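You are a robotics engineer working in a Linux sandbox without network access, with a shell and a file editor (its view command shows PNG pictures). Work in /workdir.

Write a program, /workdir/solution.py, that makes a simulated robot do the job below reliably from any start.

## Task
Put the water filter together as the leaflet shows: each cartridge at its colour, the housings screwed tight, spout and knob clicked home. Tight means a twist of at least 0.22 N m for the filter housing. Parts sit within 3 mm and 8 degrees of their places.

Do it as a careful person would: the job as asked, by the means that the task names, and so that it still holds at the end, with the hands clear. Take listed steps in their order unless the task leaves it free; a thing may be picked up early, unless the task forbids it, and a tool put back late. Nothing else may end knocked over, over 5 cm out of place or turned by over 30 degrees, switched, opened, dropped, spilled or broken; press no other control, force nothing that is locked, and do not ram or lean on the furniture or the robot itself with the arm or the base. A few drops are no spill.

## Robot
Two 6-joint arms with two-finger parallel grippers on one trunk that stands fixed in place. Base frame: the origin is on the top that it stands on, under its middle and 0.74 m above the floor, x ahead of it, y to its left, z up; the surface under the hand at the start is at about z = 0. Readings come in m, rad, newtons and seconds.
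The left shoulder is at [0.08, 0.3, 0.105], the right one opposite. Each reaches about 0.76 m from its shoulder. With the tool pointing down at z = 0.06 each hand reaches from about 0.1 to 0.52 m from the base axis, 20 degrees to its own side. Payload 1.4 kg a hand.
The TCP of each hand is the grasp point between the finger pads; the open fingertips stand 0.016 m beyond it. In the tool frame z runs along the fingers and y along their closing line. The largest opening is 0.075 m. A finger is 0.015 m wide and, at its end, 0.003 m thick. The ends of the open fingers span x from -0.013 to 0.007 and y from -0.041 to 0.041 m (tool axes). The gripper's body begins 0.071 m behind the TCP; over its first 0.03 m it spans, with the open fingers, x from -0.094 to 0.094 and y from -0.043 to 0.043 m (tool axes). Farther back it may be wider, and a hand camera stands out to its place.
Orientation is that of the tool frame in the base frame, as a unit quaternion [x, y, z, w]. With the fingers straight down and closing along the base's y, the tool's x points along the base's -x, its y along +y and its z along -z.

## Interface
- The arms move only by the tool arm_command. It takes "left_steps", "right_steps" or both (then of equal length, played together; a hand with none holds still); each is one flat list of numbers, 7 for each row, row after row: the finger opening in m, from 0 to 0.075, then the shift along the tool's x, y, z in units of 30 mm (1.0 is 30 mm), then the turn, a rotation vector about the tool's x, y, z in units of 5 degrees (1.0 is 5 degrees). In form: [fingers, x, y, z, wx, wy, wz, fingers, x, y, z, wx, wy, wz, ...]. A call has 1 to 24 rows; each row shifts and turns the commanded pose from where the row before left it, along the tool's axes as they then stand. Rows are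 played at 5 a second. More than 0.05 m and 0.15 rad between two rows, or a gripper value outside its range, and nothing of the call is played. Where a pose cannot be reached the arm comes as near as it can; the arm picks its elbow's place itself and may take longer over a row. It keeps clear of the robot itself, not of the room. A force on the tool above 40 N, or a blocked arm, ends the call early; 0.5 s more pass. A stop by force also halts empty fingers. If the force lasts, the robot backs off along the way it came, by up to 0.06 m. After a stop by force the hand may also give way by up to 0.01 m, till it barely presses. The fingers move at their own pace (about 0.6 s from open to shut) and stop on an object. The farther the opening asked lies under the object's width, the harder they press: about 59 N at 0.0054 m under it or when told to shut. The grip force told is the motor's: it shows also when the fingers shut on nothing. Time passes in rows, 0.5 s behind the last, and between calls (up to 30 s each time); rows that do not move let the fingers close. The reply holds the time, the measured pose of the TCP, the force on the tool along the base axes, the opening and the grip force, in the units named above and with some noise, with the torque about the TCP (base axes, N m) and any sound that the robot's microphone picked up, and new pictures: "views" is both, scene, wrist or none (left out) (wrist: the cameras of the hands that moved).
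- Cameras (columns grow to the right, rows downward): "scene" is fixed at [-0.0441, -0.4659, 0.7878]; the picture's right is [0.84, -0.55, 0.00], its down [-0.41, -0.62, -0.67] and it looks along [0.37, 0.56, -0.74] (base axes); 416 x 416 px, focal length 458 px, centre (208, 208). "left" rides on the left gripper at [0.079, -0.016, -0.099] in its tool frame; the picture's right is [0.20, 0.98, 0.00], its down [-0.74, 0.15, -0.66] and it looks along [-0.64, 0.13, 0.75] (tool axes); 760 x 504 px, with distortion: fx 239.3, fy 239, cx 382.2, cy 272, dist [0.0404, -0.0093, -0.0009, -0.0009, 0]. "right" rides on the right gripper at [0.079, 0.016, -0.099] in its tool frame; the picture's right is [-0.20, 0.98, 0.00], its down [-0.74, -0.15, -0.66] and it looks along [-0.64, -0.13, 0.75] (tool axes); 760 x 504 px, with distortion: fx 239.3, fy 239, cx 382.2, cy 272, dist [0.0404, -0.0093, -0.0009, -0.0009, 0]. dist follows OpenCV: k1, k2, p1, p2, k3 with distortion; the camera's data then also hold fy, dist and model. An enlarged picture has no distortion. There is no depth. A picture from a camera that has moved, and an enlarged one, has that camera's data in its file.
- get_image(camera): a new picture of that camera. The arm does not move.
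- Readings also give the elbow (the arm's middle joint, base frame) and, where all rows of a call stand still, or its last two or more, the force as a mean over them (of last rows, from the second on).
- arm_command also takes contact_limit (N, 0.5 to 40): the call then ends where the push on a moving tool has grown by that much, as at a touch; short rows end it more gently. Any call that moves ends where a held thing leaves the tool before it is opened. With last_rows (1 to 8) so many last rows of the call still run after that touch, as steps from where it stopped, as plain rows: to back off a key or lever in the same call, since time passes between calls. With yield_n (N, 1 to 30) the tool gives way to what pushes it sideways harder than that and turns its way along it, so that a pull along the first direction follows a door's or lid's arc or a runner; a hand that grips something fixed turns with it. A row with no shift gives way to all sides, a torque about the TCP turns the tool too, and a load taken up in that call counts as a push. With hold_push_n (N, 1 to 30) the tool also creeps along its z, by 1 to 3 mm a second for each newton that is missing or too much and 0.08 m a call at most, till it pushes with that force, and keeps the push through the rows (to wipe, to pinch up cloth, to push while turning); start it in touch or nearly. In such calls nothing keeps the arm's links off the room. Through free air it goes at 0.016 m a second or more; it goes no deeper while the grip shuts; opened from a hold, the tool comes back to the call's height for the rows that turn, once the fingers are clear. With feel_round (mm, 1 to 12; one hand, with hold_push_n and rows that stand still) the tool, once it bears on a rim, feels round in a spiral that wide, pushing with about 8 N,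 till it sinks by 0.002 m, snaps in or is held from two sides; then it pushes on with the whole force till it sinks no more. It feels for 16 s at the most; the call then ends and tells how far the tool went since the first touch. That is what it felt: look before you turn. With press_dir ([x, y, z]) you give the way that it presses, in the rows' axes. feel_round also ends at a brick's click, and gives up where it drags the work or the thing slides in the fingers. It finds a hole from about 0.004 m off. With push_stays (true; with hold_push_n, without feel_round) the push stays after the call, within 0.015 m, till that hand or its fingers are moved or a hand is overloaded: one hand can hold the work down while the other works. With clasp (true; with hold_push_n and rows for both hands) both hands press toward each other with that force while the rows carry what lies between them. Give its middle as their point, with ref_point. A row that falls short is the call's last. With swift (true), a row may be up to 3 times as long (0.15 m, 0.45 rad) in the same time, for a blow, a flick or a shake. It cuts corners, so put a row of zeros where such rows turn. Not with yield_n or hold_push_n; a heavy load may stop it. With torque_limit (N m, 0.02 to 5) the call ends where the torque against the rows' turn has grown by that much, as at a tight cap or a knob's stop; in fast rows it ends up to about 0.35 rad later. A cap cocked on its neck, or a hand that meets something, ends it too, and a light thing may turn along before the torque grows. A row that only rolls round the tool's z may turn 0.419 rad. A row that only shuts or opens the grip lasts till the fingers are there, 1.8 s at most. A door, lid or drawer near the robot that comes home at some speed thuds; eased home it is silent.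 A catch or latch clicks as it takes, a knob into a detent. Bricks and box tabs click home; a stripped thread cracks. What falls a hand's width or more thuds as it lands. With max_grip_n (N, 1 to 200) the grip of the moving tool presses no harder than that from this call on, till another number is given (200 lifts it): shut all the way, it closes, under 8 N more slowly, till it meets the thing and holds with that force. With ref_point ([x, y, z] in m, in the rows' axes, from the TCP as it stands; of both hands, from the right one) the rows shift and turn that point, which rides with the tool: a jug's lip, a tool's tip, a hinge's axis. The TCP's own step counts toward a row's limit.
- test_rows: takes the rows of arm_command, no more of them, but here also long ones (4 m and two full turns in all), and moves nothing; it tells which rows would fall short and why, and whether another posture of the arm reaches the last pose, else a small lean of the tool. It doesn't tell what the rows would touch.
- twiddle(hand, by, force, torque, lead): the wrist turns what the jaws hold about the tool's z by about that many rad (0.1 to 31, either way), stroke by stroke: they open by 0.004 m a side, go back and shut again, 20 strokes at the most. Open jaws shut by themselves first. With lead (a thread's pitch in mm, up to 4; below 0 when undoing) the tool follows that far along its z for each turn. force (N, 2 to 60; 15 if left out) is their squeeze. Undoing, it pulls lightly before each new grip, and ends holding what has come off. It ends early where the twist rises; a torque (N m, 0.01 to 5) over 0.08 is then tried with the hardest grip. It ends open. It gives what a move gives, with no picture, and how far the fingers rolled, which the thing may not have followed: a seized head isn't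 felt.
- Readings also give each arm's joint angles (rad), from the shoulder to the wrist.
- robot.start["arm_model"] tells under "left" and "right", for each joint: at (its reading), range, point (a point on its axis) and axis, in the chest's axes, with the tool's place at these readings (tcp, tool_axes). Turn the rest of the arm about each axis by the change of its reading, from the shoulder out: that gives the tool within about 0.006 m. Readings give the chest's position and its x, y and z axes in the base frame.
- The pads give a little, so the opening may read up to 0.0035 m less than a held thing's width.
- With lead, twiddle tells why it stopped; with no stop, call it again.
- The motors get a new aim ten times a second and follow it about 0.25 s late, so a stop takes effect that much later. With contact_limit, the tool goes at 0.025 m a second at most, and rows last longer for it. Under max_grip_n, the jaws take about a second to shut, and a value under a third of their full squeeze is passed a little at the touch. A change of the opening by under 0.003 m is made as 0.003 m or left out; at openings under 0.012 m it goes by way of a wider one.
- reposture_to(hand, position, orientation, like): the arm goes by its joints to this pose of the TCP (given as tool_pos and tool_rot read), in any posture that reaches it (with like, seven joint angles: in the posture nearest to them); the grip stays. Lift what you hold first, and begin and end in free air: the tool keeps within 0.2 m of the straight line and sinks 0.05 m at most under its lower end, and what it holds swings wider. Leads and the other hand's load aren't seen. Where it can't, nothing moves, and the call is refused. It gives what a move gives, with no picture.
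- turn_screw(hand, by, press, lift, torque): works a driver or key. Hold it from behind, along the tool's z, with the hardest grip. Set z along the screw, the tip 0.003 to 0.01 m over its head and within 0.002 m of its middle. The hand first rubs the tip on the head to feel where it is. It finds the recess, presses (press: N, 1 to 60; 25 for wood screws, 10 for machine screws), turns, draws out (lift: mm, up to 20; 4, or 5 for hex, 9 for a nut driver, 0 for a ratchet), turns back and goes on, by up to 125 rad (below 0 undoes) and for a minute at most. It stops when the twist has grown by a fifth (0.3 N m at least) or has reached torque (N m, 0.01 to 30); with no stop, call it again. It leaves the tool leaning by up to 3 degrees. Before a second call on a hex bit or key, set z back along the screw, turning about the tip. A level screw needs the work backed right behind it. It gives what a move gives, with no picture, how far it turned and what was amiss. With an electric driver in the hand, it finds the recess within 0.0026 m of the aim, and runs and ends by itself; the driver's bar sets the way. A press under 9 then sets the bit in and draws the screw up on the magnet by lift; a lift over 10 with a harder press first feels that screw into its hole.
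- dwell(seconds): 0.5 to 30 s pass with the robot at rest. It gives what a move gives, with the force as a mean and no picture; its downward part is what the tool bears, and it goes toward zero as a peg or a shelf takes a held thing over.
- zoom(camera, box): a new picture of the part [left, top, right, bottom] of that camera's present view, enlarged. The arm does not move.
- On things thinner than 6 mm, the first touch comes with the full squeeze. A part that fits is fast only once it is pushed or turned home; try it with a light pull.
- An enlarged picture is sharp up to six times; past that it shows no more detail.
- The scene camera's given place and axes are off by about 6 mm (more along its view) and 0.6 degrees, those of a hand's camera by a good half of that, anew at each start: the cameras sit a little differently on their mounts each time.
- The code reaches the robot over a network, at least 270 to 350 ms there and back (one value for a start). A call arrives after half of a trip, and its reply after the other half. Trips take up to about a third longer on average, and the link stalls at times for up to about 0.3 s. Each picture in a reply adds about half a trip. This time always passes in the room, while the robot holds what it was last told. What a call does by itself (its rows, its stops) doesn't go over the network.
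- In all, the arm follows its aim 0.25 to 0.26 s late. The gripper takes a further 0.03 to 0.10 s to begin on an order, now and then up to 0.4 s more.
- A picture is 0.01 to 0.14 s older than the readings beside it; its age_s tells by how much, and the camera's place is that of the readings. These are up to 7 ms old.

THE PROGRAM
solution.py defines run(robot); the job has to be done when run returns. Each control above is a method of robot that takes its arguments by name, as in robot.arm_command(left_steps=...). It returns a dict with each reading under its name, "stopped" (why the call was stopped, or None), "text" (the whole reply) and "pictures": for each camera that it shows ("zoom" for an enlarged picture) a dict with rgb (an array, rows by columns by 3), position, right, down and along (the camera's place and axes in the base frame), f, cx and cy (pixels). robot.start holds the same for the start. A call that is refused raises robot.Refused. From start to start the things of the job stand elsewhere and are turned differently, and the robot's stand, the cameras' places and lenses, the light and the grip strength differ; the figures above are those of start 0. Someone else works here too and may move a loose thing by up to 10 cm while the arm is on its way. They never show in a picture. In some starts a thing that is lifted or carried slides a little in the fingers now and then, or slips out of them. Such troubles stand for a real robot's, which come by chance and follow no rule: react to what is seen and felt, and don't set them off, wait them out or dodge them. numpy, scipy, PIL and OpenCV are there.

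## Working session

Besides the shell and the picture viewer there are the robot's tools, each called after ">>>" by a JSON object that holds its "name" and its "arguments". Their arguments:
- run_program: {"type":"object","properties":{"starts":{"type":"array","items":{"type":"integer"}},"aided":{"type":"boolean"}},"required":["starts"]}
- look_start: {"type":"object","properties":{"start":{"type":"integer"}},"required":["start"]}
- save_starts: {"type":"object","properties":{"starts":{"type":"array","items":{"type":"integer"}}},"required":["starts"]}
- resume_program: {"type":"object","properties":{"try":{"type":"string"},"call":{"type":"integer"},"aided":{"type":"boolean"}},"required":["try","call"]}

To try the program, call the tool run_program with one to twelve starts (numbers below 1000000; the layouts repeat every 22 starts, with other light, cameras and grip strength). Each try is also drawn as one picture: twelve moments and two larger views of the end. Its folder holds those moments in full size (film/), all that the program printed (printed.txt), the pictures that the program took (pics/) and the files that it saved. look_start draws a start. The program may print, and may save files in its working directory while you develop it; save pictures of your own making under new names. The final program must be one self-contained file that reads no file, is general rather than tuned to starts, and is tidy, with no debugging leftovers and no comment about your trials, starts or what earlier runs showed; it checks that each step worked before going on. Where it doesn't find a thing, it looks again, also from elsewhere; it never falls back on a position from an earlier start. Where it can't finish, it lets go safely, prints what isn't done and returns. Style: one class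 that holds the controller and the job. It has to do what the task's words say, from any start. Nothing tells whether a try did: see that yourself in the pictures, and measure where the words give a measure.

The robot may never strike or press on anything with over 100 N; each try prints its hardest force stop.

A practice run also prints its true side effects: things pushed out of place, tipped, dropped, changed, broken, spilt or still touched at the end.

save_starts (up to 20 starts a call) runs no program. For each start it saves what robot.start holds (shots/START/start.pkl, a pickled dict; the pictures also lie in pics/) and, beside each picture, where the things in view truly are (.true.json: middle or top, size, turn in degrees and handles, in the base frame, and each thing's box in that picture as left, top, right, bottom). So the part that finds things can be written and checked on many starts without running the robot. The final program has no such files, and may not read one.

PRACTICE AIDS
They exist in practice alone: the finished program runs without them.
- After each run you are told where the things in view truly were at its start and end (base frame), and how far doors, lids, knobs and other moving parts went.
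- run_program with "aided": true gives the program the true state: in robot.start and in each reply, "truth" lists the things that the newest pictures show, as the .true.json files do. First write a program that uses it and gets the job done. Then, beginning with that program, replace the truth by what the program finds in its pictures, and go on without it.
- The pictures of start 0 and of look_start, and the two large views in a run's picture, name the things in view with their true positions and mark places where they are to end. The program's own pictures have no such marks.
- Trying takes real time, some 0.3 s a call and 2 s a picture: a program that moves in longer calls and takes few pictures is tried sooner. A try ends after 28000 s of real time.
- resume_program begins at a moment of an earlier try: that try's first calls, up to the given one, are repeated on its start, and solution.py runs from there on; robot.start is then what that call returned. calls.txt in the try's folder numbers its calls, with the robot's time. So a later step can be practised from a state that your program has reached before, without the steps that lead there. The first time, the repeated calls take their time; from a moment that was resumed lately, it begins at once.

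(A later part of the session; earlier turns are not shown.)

```bash
cd /workdir; ls; ls dev; wc -l dev/main.py solution.py; ls -d */ | head -50
```

```text
dev
pics
runs
shots
solution.py
start0
__pycache__
a.py
a1.txt
a2.txt
build.py
c0.py
c1.py
c2.py
c3.py
c4.py
c5.py
c6.py
c7.py
c8.py
c9.py
cam.py
coll.py
coll1.txt
coll2.txt
d0.py
d1.py
d2.py
d3.py
dbg.txt
dv.py
e.py
ed.py
edges.py
ex.py
f0.py
f1.py
fits
found.pkl
g0.py
g1.py
g2.py
g3.py
h1.py
h2.py
h3.py
h4.py
h5.py
h6.py
h7.py
i1.py
i2.py
i3.py
i4.py
jl.py
k0.py
kin.py
m1.py
m2.py
m_a.txt
m_b.txt
main.py
mk.py
mock.py
mont.py
old.py
pl.sh
raw.py
rp.py
s0.py
s1.py
sb.sh
seals.pkl
src
src_old
sv.py
t1.py
t1.txt
t2.py
t2.txt
t3.py
t3a.txt
t3b.txt
t4.py
t5.py
t6.py
tool.py
traced.py
v0.py
v1.py
v2.py
x1.txt
xp.py
  1857 dev/main.py
  2078 solution.py
  3935 total
dev/
pics/
runs/
shots/
start0/
```

```bash
cd /workdir/dev; cat src/10_geometry.py src/20_arm.py src/30_vision.py
```

```text
"""Puts the three-stage water filter together with two soft, roughly calibrated arms.

Places are kept in the frame of the filter base: origin on the table under its middle, y along it
toward the first stage, z up. The base is the landmark by which cameras and arms are calibrated.
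Poses are 4x4 matrices; a part's frame lies in the middle of its lower end, z along its axis.
"""
import math
from itertools import permutations
from types import SimpleNamespace as Record

import cv2
import numpy as np
from scipy.spatial.transform import Rotation

X, Y, Z = np.eye(3)
ORIGIN = np.zeros(3)


# ---------------------------------------------------------------- geometry

def norm(v):
    return np.linalg.norm(v, axis=-1)


def unit(v):
    return v / np.maximum(norm(v), 1e-12)[..., None]


def dot(a, b):
    return np.sum(a * b, -1)


def turn(axis, angle=1.0):
    """Rotation matrices for the rotation vectors axis * angle."""
    v = np.asarray(axis) * np.asarray(angle)[..., None]
    size = norm(v)[..., None, None]
    k = np.cross(np.eye(3), unit(v)[..., None, :])
    return np.eye(3) + np.sin(size) * k + (1 - np.cos(size)) * (k @ k)


def frame(place=ORIGIN, axes=np.eye(3)):
    pose = np.zeros(np.broadcast_shapes(np.shape(place)[:-1], np.shape(axes)[:-2]) + (4, 4))
    pose[..., :3, :3], pose[..., :3, 3], pose[..., 3, 3] = axes, place, 1
    return pose


def inverse(pose):
    back = np.swapaxes(pose[..., :3, :3], -1, -2)
    return frame(-(back @ pose[..., :3, 3:])[..., 0], back)


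def apply(pose, points):
    return np.asarray(points) @ np.swapaxes(pose[..., :3, :3], -1, -2) + pose[..., None, :3, 3]


def shifted(pose, by):
    return frame(pose[..., :3, 3] + by, pose[..., :3, :3])


def nudged(pose, step):
    """The pose shifted by step[:3] and turned about its own origin by step[3:]."""
    return frame(pose[:3, 3] + step[..., :3], turn(step[..., 3:]) @ pose[:3, :3])


def step_between(a, b):
    return np.r_[b[:3, 3] - a[:3, 3], Rotation.from_matrix(b[:3, :3] @ a[:3, :3].T).as_rotvec()]


def subdivided(poses, count):
    """These poses with so many even steps from each to the next."""
    shares = np.arange(count)[:, None] / count
    return np.vstack([nudged(a, shares * step_between(a, b)) for a, b in zip(poses, poses[1:])] + [poses[-1:]])


def aligned(a, b):
    """The shortest rotation that takes direction a to direction b."""
    axis = np.cross(a, b)
    return turn(unit(axis) if norm(axis) > 1e-9 else X, math.atan2(norm(axis), a @ b))


def grid(*ranges):
    return np.stack(np.meshgrid(*ranges, indexing='ij'), -1).reshape(-1, len(ranges))


def box(middle, half, axes=np.eye(3)):
    return Record(pose=frame(middle, axes), half=np.array(half, float), round=False)


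def rod(a, b, radius):
    a, b = np.array(a, float), np.array(b, float)
    return Record(pose=frame((a + b) / 2, aligned(Z, unit(b - a))),
                  half=np.array([radius, radius, norm(b - a) / 2]), round=True)


def placed(pose, solids):
    return [Record(pose=pose @ s.pose, half=s.half, round=s.round) for s in solids]


def distance(points, solids, most=0.1):
    """Signed distance of each point from the nearest solid, up to the most."""
    flat = np.ascontiguousarray(points.reshape(-1, 3).T, np.float32)
    least = np.full(flat.shape[1], most, np.float32)
    low, high = flat.min(1, initial=9) - most, flat.max(1, initial=-9) + most
    for solid in solids:
        middle, axes = solid.pose[:3, 3], solid.pose[:3, :3]
        reach = abs(axes) @ solid.half
        if np.all((middle + reach > low) & (middle - reach < high)):
            x, y, z = np.abs(np.float32(axes.T) @ flat - np.float32(middle @ axes)[:, None])
            hx, hy, hz = solid.half.tolist()
            over = (np.sqrt(x * x + y * y) - hx, z - hz) if solid.round else (x - hx, y - hy, z - hz)
            outside = np.sqrt(sum(np.maximum(o, 0) ** 2 for o in over))
            least = np.minimum(least, np.where(outside > 0, outside, np.maximum.reduce(over)))
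    return least.reshape(points.shape[:-1])


def hidden(eye, points, solids, margin=0.002):
    """Which points have a solid, grown by the margin, between them and the eye."""
    result = np.zeros(len(points), bool)
    for solid in solids:
        to_solid = inverse(solid.pose)
        start = apply(to_solid, eye[None])[0]
        ray = apply(to_solid, points) - start + 1e-12
        half = solid.half + margin
        cuts = np.stack([(-half - start) / ray, (half - start) / ray])
        enter = np.maximum(cuts.min(0).max(1), 0)
        leave = np.minimum(cuts.max(0).min(1), 1 - 3 * abs(margin) / norm(ray))
        hit = enter < leave
        if solid.round:
            nearest = np.clip(-(ray[:, :2] @ start[:2]) / dot(ray[:, :2], ray[:, :2]), enter, leave)
            hit &= norm(start[:2] + nearest[:, None] * ray[:, :2]) < half[0]
        result |= hit
    return result


# ---------------------------------------------------------------- the arms

JOINT_AXES = np.array([Z, Y, Y, Y, Z, X])
JOINT_PLACES = np.array([(0, 0, 0), (0.02, 0, 0.105), (0, 0, 0.264), (0.245, 0, 0.06), (0.074, 0, 0), (0, 0, 0)])
FLANGE = frame((0.1663, 0, -0.044), turn(Y, math.pi / 2))
LOWEST = np.array([-2.0, -1.2, -1.5359, -1.5359, -1.5359, -2.0595])
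HIGHEST = np.array([2.0, 2.0595, 1.2, 1.5359, 1.5359, 2.0595])
USUAL = np.array([0, 0.2, -0.2, 1.0, 0, 0])
FRICTION = np.array([4.5, 11, 10, 6, 6, 5.5]) / 1000        # rad by which each joint trails its aim
STIFFNESS = np.array([80, 80, 80, 10, 10, 10])              # N m per rad
BACKLASH = 0.003
LINK_MASSES = np.array([0, 1.4, 1.0, 0.45, 0.4, 0.7])
LINK_MIDDLES = np.array([(0, 0, 0, 1), (0, 0, 0.132, 1), (0.1225, 0, 0.03, 1), (0.037, 0, 0, 1),
                         (0.02, 0, 0, 1), (0.075, 0, -0.005, 1)])
# Upper arm, forearm and wrist as balls of 0.048 m: their middles in the frames of those links.
ARM_BALLS = {1: [(0, 0, 0.185), (0, 0, 0.264)], 2: [(0.03, 0, 0.05), (0.1, 0, 0.055), (0.17, 0, 0.06), (0.245, 0, 0.06)],
             3: [(0.037, 0, 0), (0.074, 0, 0), (0.074, 0, 0.07)]}
WIDEST = 0.075
DOWN = turn(Y, math.pi)

# What makes an arm lie elsewhere than it reads: for each joint an offset, a gain, bending and play
# under gravity, and play against its motion; then shift and turn of the foot and of the camera.
ERROR_MEAN = np.r_[[0] * 6, 0, 6, -4, -10, -2, 0, [0] * 12, -2, [0] * 5, 0, 0, 0, 0, -15, 0, [0] * 6] / 1000
ERROR_SPREAD = np.r_[25, 25, 25, 30, 30, 30, [10] * 6, 3, 4, 4, 15, 15, 15, [4] * 6, 2, 1, 1, 1, 2, 2,
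                     15, 15, 5, 8, 9, 20, 0.7, 0.7, 0.7, 4, 4, 4] / 1000
JOINT_SCATTER = 0.002                                       # rad left unexplained by that model

# A finger's sections in the tool frame (mm): z, its far edge in x, its thickness. Its near face is x = 7.
FINGER = np.array([(16, -4, 3), (9, -10.5, 4.2), (0, -18.5, 5.8), (-11, -28, 7.7), (-20, -36, 11),
                   (-34, -49, 17), (-46, -65, 22), (-56, -96, 28), (-70, -96, 29)])
# The edges of a finger that its own camera sees as the outline (mm).
FINGER_OUTER = np.array([(6.9, 2.8, 15.9), (6.9, 5.7, -0.1), (7.1, 7.5, -11), (7.3, 10.8, -19.6),
                         (7.3, 15.4, -30.5), (7.4, 21.1, -44.2), (6.2, 25, -51.2)])
FINGER_INNER = np.array([(-3.2, 0.2, 17.1), (-10.5, 0.2, 9.2), (-18, 0.2, 0.7), (-34.2, 1.3, -17.7),
                         (-49.9, 2.3, -35.4)])


def links(q):
    """Frames of the six links and of the tool, seen from the arm's foot."""
    joints = frame(JOINT_PLACES, turn(JOINT_AXES, q))
    frames = [joints[..., 0, :, :]]
    for i in range(1, 6):
        frames.append(frames[-1] @ joints[..., i, :, :])
    return np.stack(frames + [frames[-1] @ FLANGE], -3)


def joint_angles(tool):
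    """Angles that give the tool this pose seen from the foot, and how far the elbow is still bent."""
    hand = tool @ inverse(FLANGE)
    wrist = hand[..., :3, 3]
    swing = np.arctan2(wrist[..., 1], wrist[..., 0])
    axes = turn(Z, -swing) @ hand[..., :3, :3]
    pitch = (np.arctan2(-axes[..., 2, 0], axes[..., 0, 0]) + math.pi / 2) % math.tau - math.pi / 2
    out = norm(wrist[..., :2]) - 0.02 - 0.074 * np.cos(pitch)
    up = wrist[..., 2] - 0.105 + 0.074 * np.sin(pitch)
    upper, fore, span = 0.264, math.hypot(0.245, 0.06), np.hypot(out, up)
    above = np.arccos(np.clip((upper ** 2 + span ** 2 - fore ** 2) / (2 * upper * span), -1, 1))
    below = np.arccos(np.clip((fore ** 2 + span ** 2 - upper ** 2) / (2 * fore * span), -1, 1))
    shoulder = math.pi / 2 - np.arctan2(up, out) - above
    forearm = math.atan2(0.06, 0.245) - np.arctan2(up, out) + below
    q = [swing, shoulder, forearm - shoulder, pitch - forearm, np.arcsin(np.clip(axes[..., 1, 0], -1, 1)),
         np.arctan2(-axes[..., 1, 2], axes[..., 1, 1])]
    return np.stack(q, -1), above + below


def new_arm(name):
    side = 1 if name == 'left' else -1
    right, down = unit(np.array([0.2032 * side, 0.9791, -0.0003])), np.array([-0.7386, 0.1532 * side, -0.6565])
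    along = unit(np.cross(right, down))
    mount = frame((0.079, -0.0163 * side, -0.099), np.c_[right, np.cross(along, right), along])
    foot = frame((0.06, 0.3 * side, 0))
    return Record(name=name, side=side, told_foot=foot, told_mount=mount, foot=foot, mount=mount,
                  errors=ERROR_MEAN.copy(), doubt=np.diag(ERROR_SPREAD ** 2), sightings=[],
                  local=np.zeros(6), local_q=USUAL, q=None, lag=np.zeros(6), way=np.zeros(6),
                  opening=WIDEST, width=WIDEST, held=None, in_hand=None, way_out=None, failed_at=[])


def error_terms(q, way):
    frames = links(q)[..., :6, :, :]
    moments = (frames @ LINK_MIDDLES[:, :, None])[..., :3, 0] * LINK_MASSES[:, None]
    borne = np.cumsum(LINK_MASSES[::-1])[::-1]
    lever = np.cumsum(moments[..., ::-1, :], -2)[..., ::-1, :] - borne[:, None] * frames[..., :3, 3]
    load = dot((frames[..., :3, :3] @ JOINT_AXES[:, :, None])[..., 0], np.cross(lever, -9.81 * Z))
    return np.stack([np.ones_like(q), q - USUAL, load, np.tanh(load / 0.05), way + 0 * q], -2)


def angle_errors(arm, q, way, local=True):
    errors = np.sum(error_terms(q, way) * arm.errors[:30].reshape(5, 6), -2)
    return errors + local * arm.local * np.exp(-8 * norm(q - arm.local_q) ** 2)[..., None]


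def true_foot(arm):
    return nudged(arm.foot, arm.errors[30:36])


def true_links(arm, q=None, way=None, local=True):
    """Where the links and the tool truly are at these readings."""
    q, way = arm.q if q is None else q, arm.way if way is None else way
    return true_foot(arm) @ links(q + angle_errors(arm, q, way, local))


def tool_pose(arm, q=None):
    return true_links(arm, q)[..., 6, :, :]


def readings_for(arm, tool, way=None):
    """The readings at which the tool truly has this pose, and the room (rad) left to the limits."""
    true, bend = joint_angles(inverse(true_foot(arm)) @ tool)
    q = true
    for _ in range(2):
        q = true - angle_errors(arm, q, arm.way if way is None else way)
    return q, np.minimum(np.minimum(q - LOWEST, HIGHEST - q).min(-1), bend / 2 - 0.15)


def camera_model(arm, q, way, local=False):
    """The hand camera's pose, and how it changes with the arm's errors and with its joints."""
    frames = true_links(arm, q, way, local)
    camera = frames[6] @ nudged(arm.mount, arm.errors[36:])

    def turning(axes, about):
        return np.vstack([np.cross(axes, camera[:3, 3] - about).T, axes.T])

    by_joint = turning((frames[:6, :3, :3] @ JOINT_AXES[:, :, None])[..., 0], frames[:6, :3, 3])
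    by_error = np.hstack([by_joint * term for term in error_terms(q, way)]
                         + [np.eye(6)[:, :3], turning(np.eye(3), true_foot(arm)[:3, 3]),
                            np.kron(np.eye(2), frames[6, :3, :3])])
    return camera, by_error, by_joint


def model_scatter(by_joint):
    return by_joint @ by_joint.T * JOINT_SCATTER ** 2 + np.diag([0.0003] * 3 + [0.001] * 3) ** 2


def calibrate(arm):
    """Fits the arm's errors to all its sightings of the base; the last one also corrects it locally."""
    if not arm.sightings:
        return
    for _ in range(2):
        weight = np.diag(ERROR_SPREAD ** -2.0)
        pull = weight @ (ERROR_MEAN - arm.errors)
        for seen in arm.sightings:
            camera, by_error, by_joint = camera_model(arm, seen.q, seen.way)
            soften = np.linalg.inv(np.eye(6) + seen.weight @ model_scatter(by_joint))
            miss = step_between(camera, seen.pose)
            known = soften @ seen.weight
            trust = 1.0 if seen is arm.sightings[-1] else 1 / (1 + miss @ known @ miss / 40)
            weight += trust * by_error.T @ known @ by_error
            pull += trust * by_error.T @ (known @ miss + soften @ seen.pull)
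        arm.doubt = np.linalg.inv(weight)
        arm.errors = arm.errors + arm.doubt @ pull
    seen = arm.sightings[-1]
    camera, _, by_joint = camera_model(arm, seen.q, seen.way)
    weight = by_joint.T @ seen.weight @ by_joint + np.eye(6) / (1.5 * JOINT_SCATTER) ** 2
    arm.local = np.linalg.solve(weight, by_joint.T @ (seen.weight @ step_between(camera, seen.pose) + seen.pull))
    arm.local_q = seen.q


def finger_points(opening):
    """Points (m) on the skin of the two fingers, one array for each."""
    points = [(x, y, z) for z, far, thick in FINGER for y in (0.03 * (16 - z), thick)
              for x in np.linspace(far, 7, 2 + int((7 - far) / (10 if z > -30 else 22)))]
    return [(np.array(points) / 1000 + Y * opening / 2) * [1, side, 1] for side in (1, -1)]


def hand_balls(side, opening):
    """The hand as balls (x, y, z, radius) in the tool frame."""
    lens = np.array([0.088, -0.018 * side, -0.111])
    balls = [(*p, 0) for finger in finger_points(opening) for p in finger]
    balls += [(x, y, -0.078, 0.016) for x in np.linspace(-0.082, -0.005, 5) for y in (-0.033, -0.011, 0.011, 0.033)]
    balls += [(-0.044, 0, z, 0.034) for z in (-0.11, -0.135)] + [(*lens, 0.022)]
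    balls += [(*p, 0.013) for p in np.linspace((-0.005, 0, -0.122), lens, 5)[:-1]]
    return np.array(balls)


def link_balls(frames):
    return np.concatenate([apply(frames[..., link, :, :], middles) for link, middles in ARM_BALLS.items()], -2)


def arm_solids(arm, q=None):
    frames, reach = true_links(arm, q), arm.width / 2 + 0.029
    pieces = {1: [rod((0, 0, -0.04), (0, 0, 0.304), 0.05)], 2: [rod((-0.02, 0, 0.045), (0.285, 0, 0.06), 0.05)],
              3: [rod((-0.04, 0, 0), (0.114, 0, 0), 0.05), rod((0.074, 0, 0), (0.074, 0, 0.11), 0.045)],
              6: [box((-0.044, 0, -0.07), (0.052, reach, 0.022)), rod((-0.044, 0, -0.09), (-0.044, 0, -0.2), 0.04),
                  box((-0.018, 0, -0.016), (0.028, reach - 0.012, 0.033)), box((0.05, 0, -0.114), (0.055, 0.032, 0.018))]}
    return [solid for link, solids in pieces.items() for solid in placed(frames[link], solids)]


def tool_axes(heading, tilt):
    """Fingers down, their tips leaning by the tilt toward the heading, the camera on the other side."""
    return turn(Z, heading) @ turn(Y, -np.asarray(tilt)) @ DOWN


# ---------------------------------------------------------------- pictures

# Weights of red, green and blue whose sum falls from the inside of an edge to its outside.
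LIGHT = np.ones(3) / 3
INK = -np.array([0, 0.3, 0.7])
ANY = np.zeros(3)                                           # any change of colour will do


def new_view(picture):
    left, _, right = np.linalg.svd(np.c_[picture['right'], picture['down'], picture['along']])
    return Record(image=cv2.GaussianBlur(picture['rgb'].astype(np.float32), (0, 0), 0.6),
                  pose=frame(picture['position'], left @ right), bend=picture.get('dist'),
                  focal=np.array([picture['f'], picture.get('fy', picture['f'])]),
                  centre=np.array([picture['cx'], picture['cy']]) - 0.5,
                  free=np.ones(picture['rgb'].shape[:2], np.uint8), solids=[])


def project(view, points):
    """Pixels of the points; those far to the side or behind land outside the picture."""
    local = (points - view.pose[:3, 3]) @ view.pose[:3, :3]
    depth = np.maximum(local[..., 2], 0.25 * norm(local[..., :2]) + 1e-9)
    x, y = local[..., 0] / depth, local[..., 1] / depth
    if view.bend is not None:
        k1, k2, p1, p2, _ = view.bend
        r2 = np.minimum(x * x + y * y, 4.5)
        scale = 1 + r2 * (k1 + r2 * k2)
        x, y = x * scale + 2 * p1 * x * y + p2 * (r2 + 2 * x * x), y * scale + p1 * (r2 + 2 * y * y) + 2 * p2 * x * y
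    return np.stack([x, y], -1) * view.focal + view.centre


def sample(image, pixels, how=cv2.INTER_LINEAR):
    """The image's values at the pixels, zero outside it."""
    flat = pixels.reshape(-1, 2).astype(np.float32)
    rows = np.resize(flat, (len(flat) // 1024 + 1, 1024, 2))
    values = cv2.remap(image, rows, None, how).reshape((-1,) + image.shape[2:])
    return values[:len(flat)].reshape(pixels.shape[:-1] + image.shape[2:])


def mask_hand(view, opening):
    """Marks what the camera's own hand covers; the view's pose is that in the tool frame."""
    palm = grid((-0.1, -0.04, 0.009), np.linspace(-1, 1, 7) * (opening / 2 + 0.031), (-0.061, -0.09))
    for piece in finger_points(opening) + [palm]:
        cv2.fillConvexPoly(view.free, cv2.convexHull(project(view, piece).astype(np.int32)), 0)
    view.free = cv2.erode(view.free, np.ones((7, 7), np.uint8))


def in_sight(view, points, solids=()):
    return (sample(view.free, project(view, points), cv2.INTER_NEAREST) > 0) \
        & ~hidden(view.pose[:3, 3], points, view.solids + list(solids))


def edge_rows(points, tangents, outward, colour, keep=True):
    """Edge points as rows: place, direction, the way out of the thing, colour weights."""
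    rows = np.hstack(np.broadcast_arrays(points, tangents, outward, colour))
    return rows[np.broadcast_to(keep, len(rows))]


def line(a, b, count, outward, colour, keep=True):
    shares = (np.arange(count)[:, None] + 0.5) / count
    return edge_rows(a + shares * (b - a), unit(b - a), outward, colour, keep)


def spokes(count):
    angles = np.arange(count) * math.tau / count
    return np.c_[np.cos(angles), np.sin(angles), 0 * angles]


def circle(middle, radius, count, colour, keep=True):
    out = spokes(count)
    return edge_rows(middle + radius * out, np.cross(Z, out), out, colour, keep)


def grazing(a, b, radius, eye, side):
    """The normal with which a ray from the eye grazes a rod, on the side that is given."""
    along = unit(b - a)
    to_eye = eye - a - along * ((eye - a) @ along)
    across = unit(np.cross(along, to_eye))
    share = min(radius / norm(to_eye), 1.0)
    return unit(to_eye) * share + across * math.copysign(math.sqrt(1 - share ** 2), across @ side)


def slab_outline(slab, rounding, corner, eye, spacing, colour):
    """The outline of an upright box with rounded edges, without its corners."""
    rows = []
    for across, along in ((X, Y), (Y, X)):
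        half = along * (slab.half @ along - corner)
        for face in (across, -across):
            for lid in (Z, -Z):
                middle = slab.pose[:3, 3] + (face + lid) * (slab.half - rounding)
                out = grazing(middle - half, middle + half, rounding, eye, face + lid)
                rows.append(line(middle - half + rounding * out, middle + half + rounding * out,
                                 int(2 * norm(half) / spacing), out, colour, out @ face >= 0 and out @ lid >= 0))
    return np.vstack(rows)


def moved(pose, edges):
    axes = pose[:3, :3].T
    return np.hstack([apply(pose, edges[:, :3]), edges[:, 3:6] @ axes, edges[:, 6:9] @ axes, edges[:, 9:]])


def trace(view, edges, reach):
    """Seeks each edge point across its edge, within reach pixels.

    Gives by how many pixels the edge lies off, how that changes with the point's place, and
    whether an edge was there.
    """
    pixels = project(view, edges[:, :3])
    slopes = (project(view, edges[:, None, :3] + 1e-5 * np.eye(3)) - pixels[:, None]) / 1e-5
    along = unit(np.einsum('nk,nkj->nj', edges[:, 3:6], slopes))
    across = along[:, ::-1] * [1, -1]
    across *= np.where(np.einsum('nk,nkj,nj->n', edges[:, 6:9], slopes, across) < 0, -1, 1)[:, None]
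    offsets = np.arange(-reach - 1.5, reach + 1.6, 0.5)
    strip = sum(sample(view.image, (pixels + k * along)[:, None] + offsets[:, None] * across[:, None]) for k in (-1, 0, 1)) / 3
    profile = dot(strip, edges[:, None, 9:])
    fall = np.where(edges[:, 9:].any(1)[:, None], profile[:, :-4] - profile[:, 4:], norm(strip[:, :-4] - strip[:, 4:]))
    offsets = offsets[3:-3]
    peak = (fall[:, 1:-1] >= fall[:, :-2]) & (fall[:, 1:-1] > fall[:, 2:])
    merit = np.where(peak, fall[:, 1:-1] / (abs(profile[:, 3:-3]) + 25), 0) / (1 + 0.5 * (offsets / reach) ** 2)
    best = np.argmax(merit >= np.where(edges[:, 9:].any(1), 0.6, 1)[:, None] * merit.max(1, keepdims=True), 1)
    rows = np.arange(len(best))
    before, at, after = (fall[rows, best + i] for i in range(3))
    off = offsets[best] + 0.25 * np.clip((before - after) / np.minimum(before - 2 * at + after, -1e-6), -1, 1)
    return off, np.einsum('nkj,nj->nk', slopes, across), peak[rows, best] & (at > 10)


def fit_pose(pose, prior, doubt, evidence, reaches, sign=1):
    """Lays edges on pictures by moving a thing (sign 1) or the camera (sign -1).

    evidence(pose, reach) lists views with the edges that they should show. The prior pose and its
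    covariance hold what the pictures leave open. Blur may make a thing look a little larger or smaller,
    so that is fitted as a seventh unknown.
    """
    prior_weight = np.diag([0.0] * 6 + [2.0 if sign > 0 else 1e9])
    prior_weight[:6, :6] = np.linalg.inv(doubt)
    for reach in reaches:
        offs, slopes, expected = [np.zeros(0)], [np.zeros((0, 6))], 0
        for view, edges in evidence(pose, reach):
            if len(edges):
                off, slope, found = trace(view, edges, reach)
                offs.append(off[found])
                slopes.append(sign * np.hstack([slope, np.cross(edges[:, :3] - pose[:3, 3], slope)])[found])
                expected += len(edges)
        off, slope = np.concatenate(offs), np.insert(np.vstack(slopes), 6, 1, 1)
        step, home = np.zeros(7), np.r_[step_between(pose, prior), 0]
        for scale in (reach, reach / 2, reach / 4, reach / 4):
            trust = 1 / (1 + ((off - slope @ step) / scale) ** 2) / max(0.8, reach / 3) ** 2
            weight = slope.T @ (trust[:, None] * slope)
            step = np.linalg.solve(weight + prior_weight, slope.T @ (trust * off) + prior_weight @ home)
        pose = nudged(pose, step[:6])
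    left = off - slope @ step
    good, away = int(np.sum(abs(left) < reaches[-1] / 2)), np.r_[step_between(prior, pose), step[6]]
    support = np.sum(2.5 / (1 + (left / 0.8) ** 2)) - expected - away @ prior_weight @ away
    return Record(pose=pose, weight=weight[:6, :6], pull=slope.T[:6] @ (trust * left), good=good,
                  share=good / max(expected, 1), support=support)


def best_move(view, edges, moves, width):
    """Of these rigid moves, the one that lays the edges on the most contrast, width pixels to each side."""
    rays = edges[:, :3] - view.pose[:3, 3]
    out = unit(np.cross(rays, edges[:, 3:6]))
    out *= (np.sign(dot(out, edges[:, 6:9])) * width * norm(rays) / view.focal[0])[:, None]
    scores = []
    for batch in np.array_split(moves, len(moves) // 1000 + 1):
        pixels = [project(view, apply(batch, edges[:, :3] + side * out)) for side in (-1, 1)]
        inner, outer = (dot(sample(view.image, p), edges[:, 9:]) for p in pixels)
        free = sample(view.free, pixels[0], cv2.INTER_NEAREST) * sample(view.free, pixels[1], cv2.INTER_NEAREST)
        scores.append(np.sum(np.clip(inner - outer, -30, 50) * free, 1))
    return moves[np.argmax(np.concatenate(scores))]


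def fit_mount(arm, views):
    """Finds the camera's true place on the hand from the outline of the open fingers."""
    view = Record(**{**vars(views[0]), 'image': np.mean([v.image for v in views], 0), 'pose': arm.told_mount,
                     'free': np.ones_like(views[0].free)})
    rows = []
    for mirror in ([1, 1, 1], [1, -1, 1]):
        outer, inner = ((corners / 1000 + Y * WIDEST / 2) * mirror for corners in (FINGER_OUTER, FINGER_INNER))
        rows += [line(a, b, 5, Y * mirror, -LIGHT) for a, b in zip(outer, outer[1:])]
        rows += [line(a, b, 4, -Y * mirror, -LIGHT) for a, b in zip(inner, inner[1:])]
        rows.append(line(outer[0] - 0.0026 * Y * mirror, outer[0], 1, Z, -LIGHT))
    edges, axes = np.vstack(rows), arm.told_mount[:3, :3]
    across = np.arange(-0.012, 0.0121, 0.0015)
    move = best_move(view, edges, frame(grid(across, across, np.arange(-0.022, 0.0221, 0.002)) @ axes.T), 3)

    def evidence(pose, _):
        view.pose = pose
        return [(view, edges)]

    spread = np.kron(np.eye(2), axes) * [0.003, 0.003, 0.006, 0.003, 0.003, 0.003]
    return fit_pose(inverse(move) @ arm.told_mount, arm.told_mount, spread @ spread.T, evidence,
                    (6, 4, 3, 2, 1.5), -1)
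```

```bash
cd /workdir/dev; cat src/40_product.py src/50_finding.py src/55_grips.py
```

```text
# ---------------------------------------------------------------- the filter and its parts

BASE_TOP, BOARD_TOP = 0.0455, 0.01
BASE = box((0, 0, (BOARD_TOP + BASE_TOP) / 2), (0.05, 0.165, (BASE_TOP - BOARD_TOP) / 2))
BOARD = box((0.0743, -0.0003, BOARD_TOP / 2), (0.165, 0.36, BOARD_TOP / 2))
TABLE = box((0, 0, -0.5), (2, 2, 0.5))
# The hands stay over the work: off the leaflet that leans behind the board, and off whatever is beyond.
SURROUNDINGS = [box((0.443, 0, 0.072), (0.1, 0.31, 0.2), turn(Y, 0.52)), box((0.92, 0, 0), (0.5, 2, 2)),
                box((0, 1.19, 0), (2, 0.5, 2)), box((0, -1.19, 0), (2, 0.5, 2))]
CLUTTER = box(ORIGIN, (0.3, 0.62, 0.125))                   # the layer in which loose parts may turn up
NECKS = np.array([(0, y, BASE_TOP) for y in (0.12, 0.038, -0.044)])
LABELS = NECKS - 0.0387 * X
NECK_TOP, SPIGOT_TOP = 0.0615, 0.08
STEM, STEM_TOP = np.array([-0.026, -0.114, BASE_TOP]), 0.06
SOCKET, SOCKET_TOP = np.array([0.02, -0.138, BASE_TOP]), 0.063
HOLDER, HOLDER_TOP = np.array([0.15, -0.16, BOARD_TOP]), 0.028
RAIL_TOP = 0.019
RAILS = [box((0.135, y + side, 0.0145), (0.031, 0.002, 0.0045)) for y in (0.195, 0.103, 0.011) for side in (-0.0135, 0.0135)]


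def post(foot, top, radius):
    return rod(foot, (foot[0], foot[1], top), radius)


FITTINGS = [post(neck, top, radius) for neck in NECKS for top, radius in ((NECK_TOP, 0.022), (SPIGOT_TOP, 0.006))] \
    + [post(STEM, STEM_TOP, 0.004), post(SOCKET, SOCKET_TOP, 0.012), post(HOLDER, HOLDER_TOP, 0.011)] + RAILS

FLOORS = [BOARD] + [box((0.135, y, 0.0145), (0.031, 0.016, 0.0045)) for y in (0.195, 0.103, 0.011)] + [BASE]

# Tints: the direction of a colour in the log ratios of red and blue to green, and its least strength.
TINTS = {'yellow': (0.2, -0.98, 0.25), 'red': (0.96, -0.29, 0.4), 'blue': (-0.75, 0.66, 0.12), 'teal': (-0.99, -0.1, 0.4)}
CARTRIDGE_COLOURS = ('black', 'yellow', 'red')
COLOURS = ['unseen', 'plain', 'dusky', 'black', *TINTS]
HUES = {'yellow': np.array([0.5, 0.5, -1]), 'red': np.array([1, -0.5, -0.5]), 'black': -LIGHT,
        'blue': np.array([-1, 0, 1]), 'teal': np.array([-1, 0.7, 0.3]), 'chrome': ANY}
SPOUT_LINE = np.array([(0, 0, z) for z in np.arange(0.056, 0.112, 0.008)]
                      + [(0.032 - 0.032 * math.cos(a), 0, 0.1165 + 0.032 * math.sin(a)) for a in np.linspace(0, 2.9, 12)])


def probes(inside, outside):
    """Points that should and should not show a part's colour, with weights.

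    Their coordinates (mm) run across the line of sight, toward the eye, toward the rim that outlines the
    top, and along the axis.
    """
    return np.vstack([np.c_[np.array(points) / 1000, np.full(len(points), weight / len(points))]
                      for points, weight in ((inside, 1), (outside, -1.5))])


def solid_probes(radius, length, rows):
    def outline(r, beyond):
        sides = [(side * r, 0, 0, z) for side in (-1, 1) for z in np.linspace(0.1, 0.9, rows) * length]
        return sides + [(r * math.sin(a), 0, way * r * math.cos(a), z) for a in (-0.8, 0, 0.8)
                        for way, z in ((1, length + beyond), (-1, -beyond))]

    return probes(outline(0.75 * radius, -3) + [(0, 0, 0, length / 2)], outline(radius + 4, 2))


def round_kind(name, radius, length, **details):
    skin = [(*(radius * out + z * Z), 0) for z in np.linspace(0, length, 2 + int(length / 0.02)) for out in spokes(12)]
    return Record(name=name, radius=radius, length=length, solids=[rod(ORIGIN, length * Z, radius)],
                  skin=np.array(skin), **details)


# A part is gripped at one of the heights on its axis, or that far aside of it, with the tool tilted against
# it by one of the tilts (degrees), and pinched so far beyond the TCP. On its way down to its seat it is
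# measured anew at each of the stops.
SEAL = round_kind(
    'seal', 0.0275, 0.004, width=0.005, heights=(0.0015,), asides=(-0.025, 0.025), tilts=(0, 10, 20),
    pinch=0.013, squeeze=15, stops=(0.019, 0.003, 0),
    probes=probes(np.c_[25 * spokes(16), [2] * 16], np.c_[np.vstack([17 * spokes(8), 34 * spokes(8)]), [2] * 16]))
CARTRIDGE = round_kind(
    'cartridge', 0.0172, 0.09, width=0.0345, heights=(0.076, 0.06, 0.045), asides=(0,), tilts=range(-90, 91, 15),
    pinch=0.003, squeeze=35, stops=(0.024, 0.022),
    probes=probes([(x, y, 0, z) for x, y in ((-12, 12), (0, 17), (12, 12)) for z in (14, 35, 55, 76)],
                  [(x, 0, 0, z) for x in (-22, 22) for z in (20, 45, 70)]
                  + [(x, 16, 0, z) for x in (-8, 8) for z in (3, 87)] + [(0, 0, 13, 90), (0, 0, -13, 0)]))
HOUSING = round_kind(
    'housing', 0.0268, 0.112, width=0.052, heights=(0.1, 0.075, 0.056, 0.025), asides=(0,), tilts=range(-90, 91, 15),
    pinch=0.002, squeeze=40, stops=(0.099, 0.08, 0.008, 0.005), probes=solid_probes(27, 112, 4))
KNOB = round_kind(
    'knob', 0.0127, 0.022, width=0.025, heights=(0.013,), asides=(0,), tilts=range(-90, 91, 15),
    pinch=0.008, squeeze=45, stops=(0.015, 0.013), probes=solid_probes(13, 22, 2))
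SPOUT = Record(
    name='spout', radius=0.007, length=0.153, width=0.008, heights=(0.11, 0.1, 0.085), asides=(0,),
    tilts=range(-80, 81, 20), pinch=0.002, squeeze=200, stops=(0.022, 0.02),
    solids=[rod(ORIGIN, 0.05 * Z, 0.009), rod(0.05 * Z, SPOUT_LINE[7], 0.0045)]
    + [rod(a, 2 * b - a, 0.0055) for a, b in zip(SPOUT_LINE[7::2], SPOUT_LINE[8::2])],
    skin=np.array([(0, 0, z, 0.009) for z in (0.009, 0.022, 0.035, 0.048)] + [(*p, 0.006) for p in SPOUT_LINE]))
THREAD = 0.0095                                             # how far a housing sinks as it is screwed on
TIGHT = 0.22                                                # N m


def leaflet_steps(label_colours):
    """Each step: the kind and colour of its part, the seat where the part is let go, and its home under that."""
    def step(kind, colour, place, height, sink=0.0, heading=0.0):
        home = frame((*place[:2], height), turn(Z, heading))
        return Record(kind=kind, colour=colour, home=home, seat=shifted(home, sink * Z), part=None, tries=0)

    return [step(SEAL, 'black', neck, BASE_TOP, 0.019) for neck in NECKS] \
        + [step(CARTRIDGE, colour, neck, NECK_TOP) for neck, colour in zip(NECKS, label_colours)] \
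        + [step(HOUSING, 'blue', neck, 0.0495, THREAD) for neck in NECKS] \
        + [step(KNOB, 'teal', STEM, 0.049), step(SPOUT, 'chrome', SOCKET, 0.046, heading=-math.pi / 2)]


def rim_edges(eye, radius, height, way, rounding, colour, side=1):
    """The outline of a round part's rounded rim at the end that faces this way; side -1 for the rim of a hole."""
    rim = circle(height * Z - way * rounding, radius - side * rounding, 32, colour)
    out = side * rim[:, 6:9]
    normal = unit(np.cross(rim[:, 3:6], eye - rim[:, :3]))
    normal *= np.sign(dot(normal, out + way))[:, None]
    return edge_rows(rim[:, :3] + rounding * normal, rim[:, 3:6], normal, colour, (dot(normal, out) > 0) & (normal @ way > 0))


def band_edges(eye, radius, ends, colour, roundings=(None, None), count=10):
    """The outline of a stretch of a round part. An end with no rounding only borders on the next stretch."""
    low, high = ends[0] * Z, ends[1] * Z
    sides = [grazing(low, high, radius, eye, sign * np.cross(Z, eye)) for sign in (1, -1)]
    rows = [line(low + radius * out, high + radius * out, count, out, colour, norm(eye[:2]) > 1.2 * radius) for out in sides]
    for end, way, rounding in zip(ends, (-Z, Z), roundings):
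        if rounding is None:
            rim = circle(end * Z, radius, 32, colour)
            rows.append(edge_rows(rim[:, :3], rim[:, 3:6], way, colour, dot(rim[:, 6:9], unit(eye - rim[:, :3])) > 0.2))
        else:
            rows.append(rim_edges(eye, radius, end, way, rounding, colour))
    return np.vstack(rows)


def part_edges(part, eye):
    """The edges that the part shows to an eye, both in the part's frame."""
    kind, colour = part.kind, HUES[part.colour]
    if kind is SEAL:
        return np.vstack([rim_edges(eye, radius, height, way, 0.001, colour, side)
                          for radius, side in ((0.0275, 1), (0.0225, -1)) for height, way in ((0, -Z), (0.004, Z))])
    if kind is CARTRIDGE:
        bores = [circle(z * Z, 0.0063, 12, -LIGHT, way * unit(eye - z * Z)[2] > 0.35) for z, way in ((0, -1), (0.09, 1))]
        rims = [rim_edges(eye, 0.0177, z, way * Z, 0.0005, ANY)[::2] for z, way in ((0, -1), (0.09, 1))]
        return np.vstack([band_edges(eye, 0.0172, (0.0075, 0.0825), colour, count=16)] + bores + rims)
    if kind is HOUSING:
        rows = np.vstack([band_edges(eye, 0.0264, (0.094, 0.112), colour, (None, 0.003), 4),
                          band_edges(eye, 0.0268, (0, 0.016), colour, (0, None), 3)])
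        inner = (rows[:, 2] > 0.015) & (rows[:, 2] < 0.095) & (abs(rows[:, 8]) == 1)
        rows[inner, 9:] = ANY
        rows[inner & (rows[:, 8] * (eye[2] - rows[:, 2]) > 0), :2] *= 0.865       # seen through the clear wall
        tube = band_edges(eye, 0.0255, (0.022, 0.088), ANY, count=8)
        return np.vstack([rows, tube[abs(tube[:, 5]) > 0.5]])
    if kind is KNOB:
        return band_edges(eye, 0.0127, (0, 0.022), colour, (0.0005, 0.003), 5)
    rows = [band_edges(eye, 0.009, (0.015, 0.047), ANY, count=8), rim_edges(eye, 0.005, 0, -Z, 0.001, ANY)[::2]]
    for a, b in zip(SPOUT_LINE, SPOUT_LINE[1:]):
        for sign in (1, -1):
            out = grazing(a, b, 0.0045, eye, sign * np.cross(b - a, eye - a))
            rows.append(line(a + 0.0045 * out, b + 0.0045 * out, 2, out, ANY, abs(unit(b - a) @ unit(eye - a)) < 0.9))
    return np.vstack(rows)


def station_edges(eye, rough=False):
    """Edges of base, board and labels. A rough search leaves out the edge that the leaflet stands near."""
    board = slab_outline(BOARD, 0.003, 0.025, eye, 0.016, -LIGHT)
    rows = [slab_outline(BASE, 0.0059, 0.008, eye, 0.008, LIGHT), board[~(rough & (board[:, 0] > 0.225))]]
    for neck, label in zip(NECKS, LABELS):
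        for side in (1, -1):
            long_side, short_side = label + side * 0.0054 * X, label + side * 0.0199 * Y
            rows.append(line(long_side - 0.017 * Y, long_side + 0.017 * Y, 8, side * X, INK))
            rows.append(line(short_side - 0.004 * X, short_side + 0.004 * X, 4, side * Y, INK))
        rows.append(circle(neck + (SPIGOT_TOP - BASE_TOP) * Z, 0.003, 8, -LIGHT))
    return np.vstack(rows)



# ---------------------------------------------------------------- finding parts

def colour_map(view):
    """For each pixel the index in COLOURS of what it looks like."""
    pixels = view.image[::4, ::4].reshape(-1, 3)
    white = pixels[np.argsort(pixels.sum(1))[int(0.78 * len(pixels)):int(0.96 * len(pixels))]].mean(0)
    logs = np.log(view.image / white + 0.05).astype(np.float32)
    redness, blueness, light = logs[..., 0] - logs[..., 1], logs[..., 2] - logs[..., 1], logs.mean(-1)
    around = cv2.morphologyEx(light, cv2.MORPH_CLOSE, np.ones((17, 17), np.uint8))
    colours = np.where(light < -0.95, COLOURS.index('dusky'), COLOURS.index('plain')).astype(np.uint8)
    colours[light < np.clip(around - 0.3, -1.4, -0.95)] = COLOURS.index('black')
    for name, (red, blue, least) in TINTS.items():
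        strength = red * redness + blue * blueness - 1.5 * np.maximum(abs(blue * redness - red * blueness) - 0.04, 0)
        colours[strength > least + 0.3 * (light < -1.5)] = COLOURS.index(name)
    return colours * view.free


def read_labels(views):
    """The colours of the three labels on the base."""
    points = LABELS[:, None] + np.linspace(-0.012, 0.012, 5)[:, None] * Y
    seen = np.hstack([sample(view.colours, project(view, points), cv2.INTER_NEAREST) for view in views])
    return max(permutations(CARTRIDGE_COLOURS),
               key=lambda order: sum(np.sum(row == COLOURS.index(colour)) for row, colour in zip(seen, order)))


def silhouette(view, solids):
    """The pixels that these solids cover."""
    covered = np.zeros_like(view.free)
    for solid in solids:
        rim = spokes(12) if solid.round else grid((-1, 1), (-1, 1), [0])
        points = apply(solid.pose, np.vstack([rim + z * Z for z in np.linspace(-1, 1, 5)]) * solid.half)
        pixels = project(view, points[(points - view.pose[:3, 3]) @ view.pose[:3, 2] > 0.01])
        if len(pixels) > 2:
            cv2.fillConvexPoly(covered, cv2.convexHull(np.rint(pixels).astype(np.int32)), 1)
    return cv2.dilate(covered, np.ones((3, 3), np.uint8)) > 0


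def likeness(view, colour, explained):
    """1 where the view shows this colour, -1 where it shows bare room, about 0 where it tells nothing."""
    values = {'unseen': 0, 'plain': -1, 'dusky': 0.2 if colour == 'black' else -1, colour: 1}
    like = np.float32([values.get(name, -0.2) for name in COLOURS])[view.colours]
    like[silhouette(view, view.solids) & ((like < 0) | (colour == 'black'))] = 0
    like[silhouette(view, explained) & (like > 0)] = 0
    return like


def probe_points(kind, poses, eye):
    """The kind's probes as they lie, for this eye, on a part at each of these poses."""
    axis, to_eye = poses[:, :3, 2], eye - middle_of(kind, poses)
    across = unit(np.cross(axis, to_eye))
    near = np.cross(across, axis)
    rim = near * np.where(dot(axis, to_eye) > 0, -1, 1)[:, None]
    return kind.probes[:, :4] @ np.stack([across, near, rim, axis], 1) + poses[:, None, :3, 3]


def match(kind, poses, views, likes, solids=None):
    """How many views' worth of evidence there is for a part at each pose, and how many could tell."""
    score, telling, weights = 0.0, 0.0, kind.probes[:, 4]
    for view, like in zip(views, likes):
        points = probe_points(kind, poses, view.pose[:3, 3])
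        values = sample(like, project(view, points))
        if solids is not None:
            values *= ~hidden(view.pose[:3, 3], points.reshape(-1, 3), solids).reshape(values.shape)
        if kind is CARTRIDGE:                               # seen end on, it shows only a white cap
            values *= abs(dot(poses[:, :3, 2], unit(view.pose[:3, 3] - middle_of(kind, poses))))[:, None] < 0.9
        score = score + np.where(weights > 0, values, np.maximum(values, 0)) @ weights
        telling = telling + abs(values) @ np.maximum(weights, 0)
    return score, telling


def floor_under(points):
    heights = np.zeros(points.shape[:-1])
    for slab in FLOORS:
        over = np.all(abs(points[..., :2] - slab.pose[:2, 3]) < slab.half[:2], -1)
        heights = np.where(over, slab.pose[2, 3] + slab.half[2], heights)
    return heights


def posed(kind, middles, axes):
    return frame(middles - kind.length / 2 * axes[..., 2], axes)


def middle_of(kind, pose):
    return pose[..., :3, 3] + kind.length / 2 * pose[..., :3, 2]


def likely_poses(kind, views, likes):
    """Standing and lying poses at the spots where the views show the most of the part's colour."""
    step = 0.003 if kind is SEAL else kind.radius / 4
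    spots = grid(np.arange(-0.34, 0.27, step), np.arange(-0.62, 0.62, step), [0])
    spots[:, 2] = floor_under(spots)
    lying = turn(Z, np.arange(12) * math.pi / 12) @ turn(Y, math.pi / 2)
    poses = []
    for height, axes in [(kind.length / 2, np.eye(3)[None]), (kind.radius, lying)][:1 if kind is SEAL else 2]:
        points = (spots + height * Z)[:, None] + (0.025 * spokes(5) if kind is SEAL else ORIGIN[None])
        shown = sum(np.maximum(sample(like, project(view, points)), -0.5).mean(1) for view, like in zip(views, likes))
        best = np.argsort(-shown)[:400]
        poses.append(posed(kind, (spots[best] + height * Z)[:, None], axes).reshape(-1, 4, 4))
    return np.vstack(poses)


def best_near(kind, pose, pivot, spread, views, likes, random):
    """The pose that matches the views best, within about this spread along and about the pivot's axes."""
    def poses(steps):
        return pivot @ frame(steps[..., :3] * spread[:3], turn(steps[..., 3:] * spread[3:])) @ inverse(pivot) @ pose

    step, width = np.zeros(6), np.ones(6)
    for _ in range(5):
        steps = step + width * random.normal(size=(200, 6))
        best = steps[np.argsort(0.01 * norm(steps) ** 2 - match(kind, poses(steps), views, likes)[0])[:20]]
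        step, width = best.mean(0), 0.8 * best.std(0) + 0.2 * width
    return poses(step)


def flipped(kind, pose):
    return pose @ frame(kind.length * Z, turn(X, math.pi))


def at_rest(kind, pose):
    """The pose made to stand or lie flat on what is under it, or None if it is far from doing so."""
    middle, axis = middle_of(kind, pose), pose[:3, 2]
    for ideal, height, slack in ((np.sign(axis[2]) * Z, kind.length / 2, 0.3), (unit(axis * [1, 1, 0]), kind.radius, 0.04)):
        place = middle * [1, 1, 0] + (floor_under(middle) + height) * Z
        if norm(ideal - axis) < slack and norm(place - middle) < 0.004 and kind is not SPOUT:
            return posed(kind, place, aligned(axis, ideal) @ pose[:3, :3])
    return None


def end_vote(part, view, solids):
    """Above 0 if the view bears out which end of the part is the open one: only the closed end looks smooth."""
    kind, vote = part.kind, 0.0
    face = np.vstack([ring / 4 * spokes(4 * ring) for ring in (1, 2, 3, 4)])
    x, y = face[:, :2].T
    smooth = np.c_[x * 0 + 1, x, y, x * x, x * y, y * y]
    for end, way in ((0, -1), (kind.length, 1)):
        points = apply(part.pose, face * (kind.radius - 0.0075) + end * Z)
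        to_eye = view.pose[:3, 3] - points.mean(0)
        facing = way * unit(to_eye) @ part.pose[:3, 2]
        pixels = facing * 1.7 * kind.radius * view.focal[0] / norm(to_eye)
        if 0.42 < facing < 0.88 and pixels > 14 and in_sight(view, points, solids).all():
            logs = np.log(sample(view.image, project(view, points)) + 10)
            rough = norm(np.std(logs - smooth @ np.linalg.lstsq(smooth, logs, rcond=None)[0], 0))
            vote -= way * np.clip(math.log(rough / 0.08) / 0.4, -1, 1) * min(pixels / 25, 1)
    return vote


# ---------------------------------------------------------------- grips

WAYS = np.arange(24) * math.tau / 24
BACK_OFF = 0.05


def backed(tool, by=BACK_OFF):
    return tool @ frame(-by * Z)


def grips_on(kind):
    """The tool's poses in the part's frame: a row for each grip, of the ways round the part that come to the same."""
    height, aside, tilt = grid(kind.heights, kind.asides, np.radians(kind.tilts)).T
    tools = frame(np.c_[0 * aside, aside, height], tool_axes(0, tilt)) @ frame((-0.001, 0, -kind.pinch))
    grips = frame(ORIGIN, turn(Z, WAYS)) @ tools[:, None]
    grips = grips[:, ::2].reshape(-1, 1, 4, 4) if kind is SPOUT else grips
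    if kind is SEAL:
        return grips
    balls = hand_balls(1, kind.width + 0.016)
    gaps = [distance(apply(backed(grips[:, 0], by), balls[:, :3]), kind.solids) - balls[:, 3] for by in (0, 0.02, 0.04)]
    return grips[np.min(gaps, (0, 2)) > 0.004]


def seating_quality(kind, grips):
    """How well a part is seen, guided and pushed onto its seat with these grips."""
    tilt = np.degrees(np.arctan2(-grips[..., 2, 0], -grips[..., 2, 2]))
    if kind is KNOB or kind is SEAL:
        return np.interp(tilt, (-90, -45, -15, 0, 20, 45, 90), (0.02, 0.2, 0.8, 1, 1, 0.5, 0.02))
    return np.interp(tilt, (-90, -45, -15, 0, 15, 40, 60, 90), (0.02, 0.15, 0.3, 0.75, 1, 1, 0.55, 0.05))


def lift_off(kind, pose):
    """How far straight up a part at this pose has to go to be free."""
    return kind.stops[0] + 0.01 if floor_under(pose[:3, 3]) > 0.04 and pose[2, 2] > 0.9 else 0.03


def miss(pose, seat):
    """How far (m, rad) a part's lower end and axis are from the seat's."""
    return norm(pose[:3, 3] - seat[:3, 3]), norm(pose[:3, 2] - seat[:3, 2])
```

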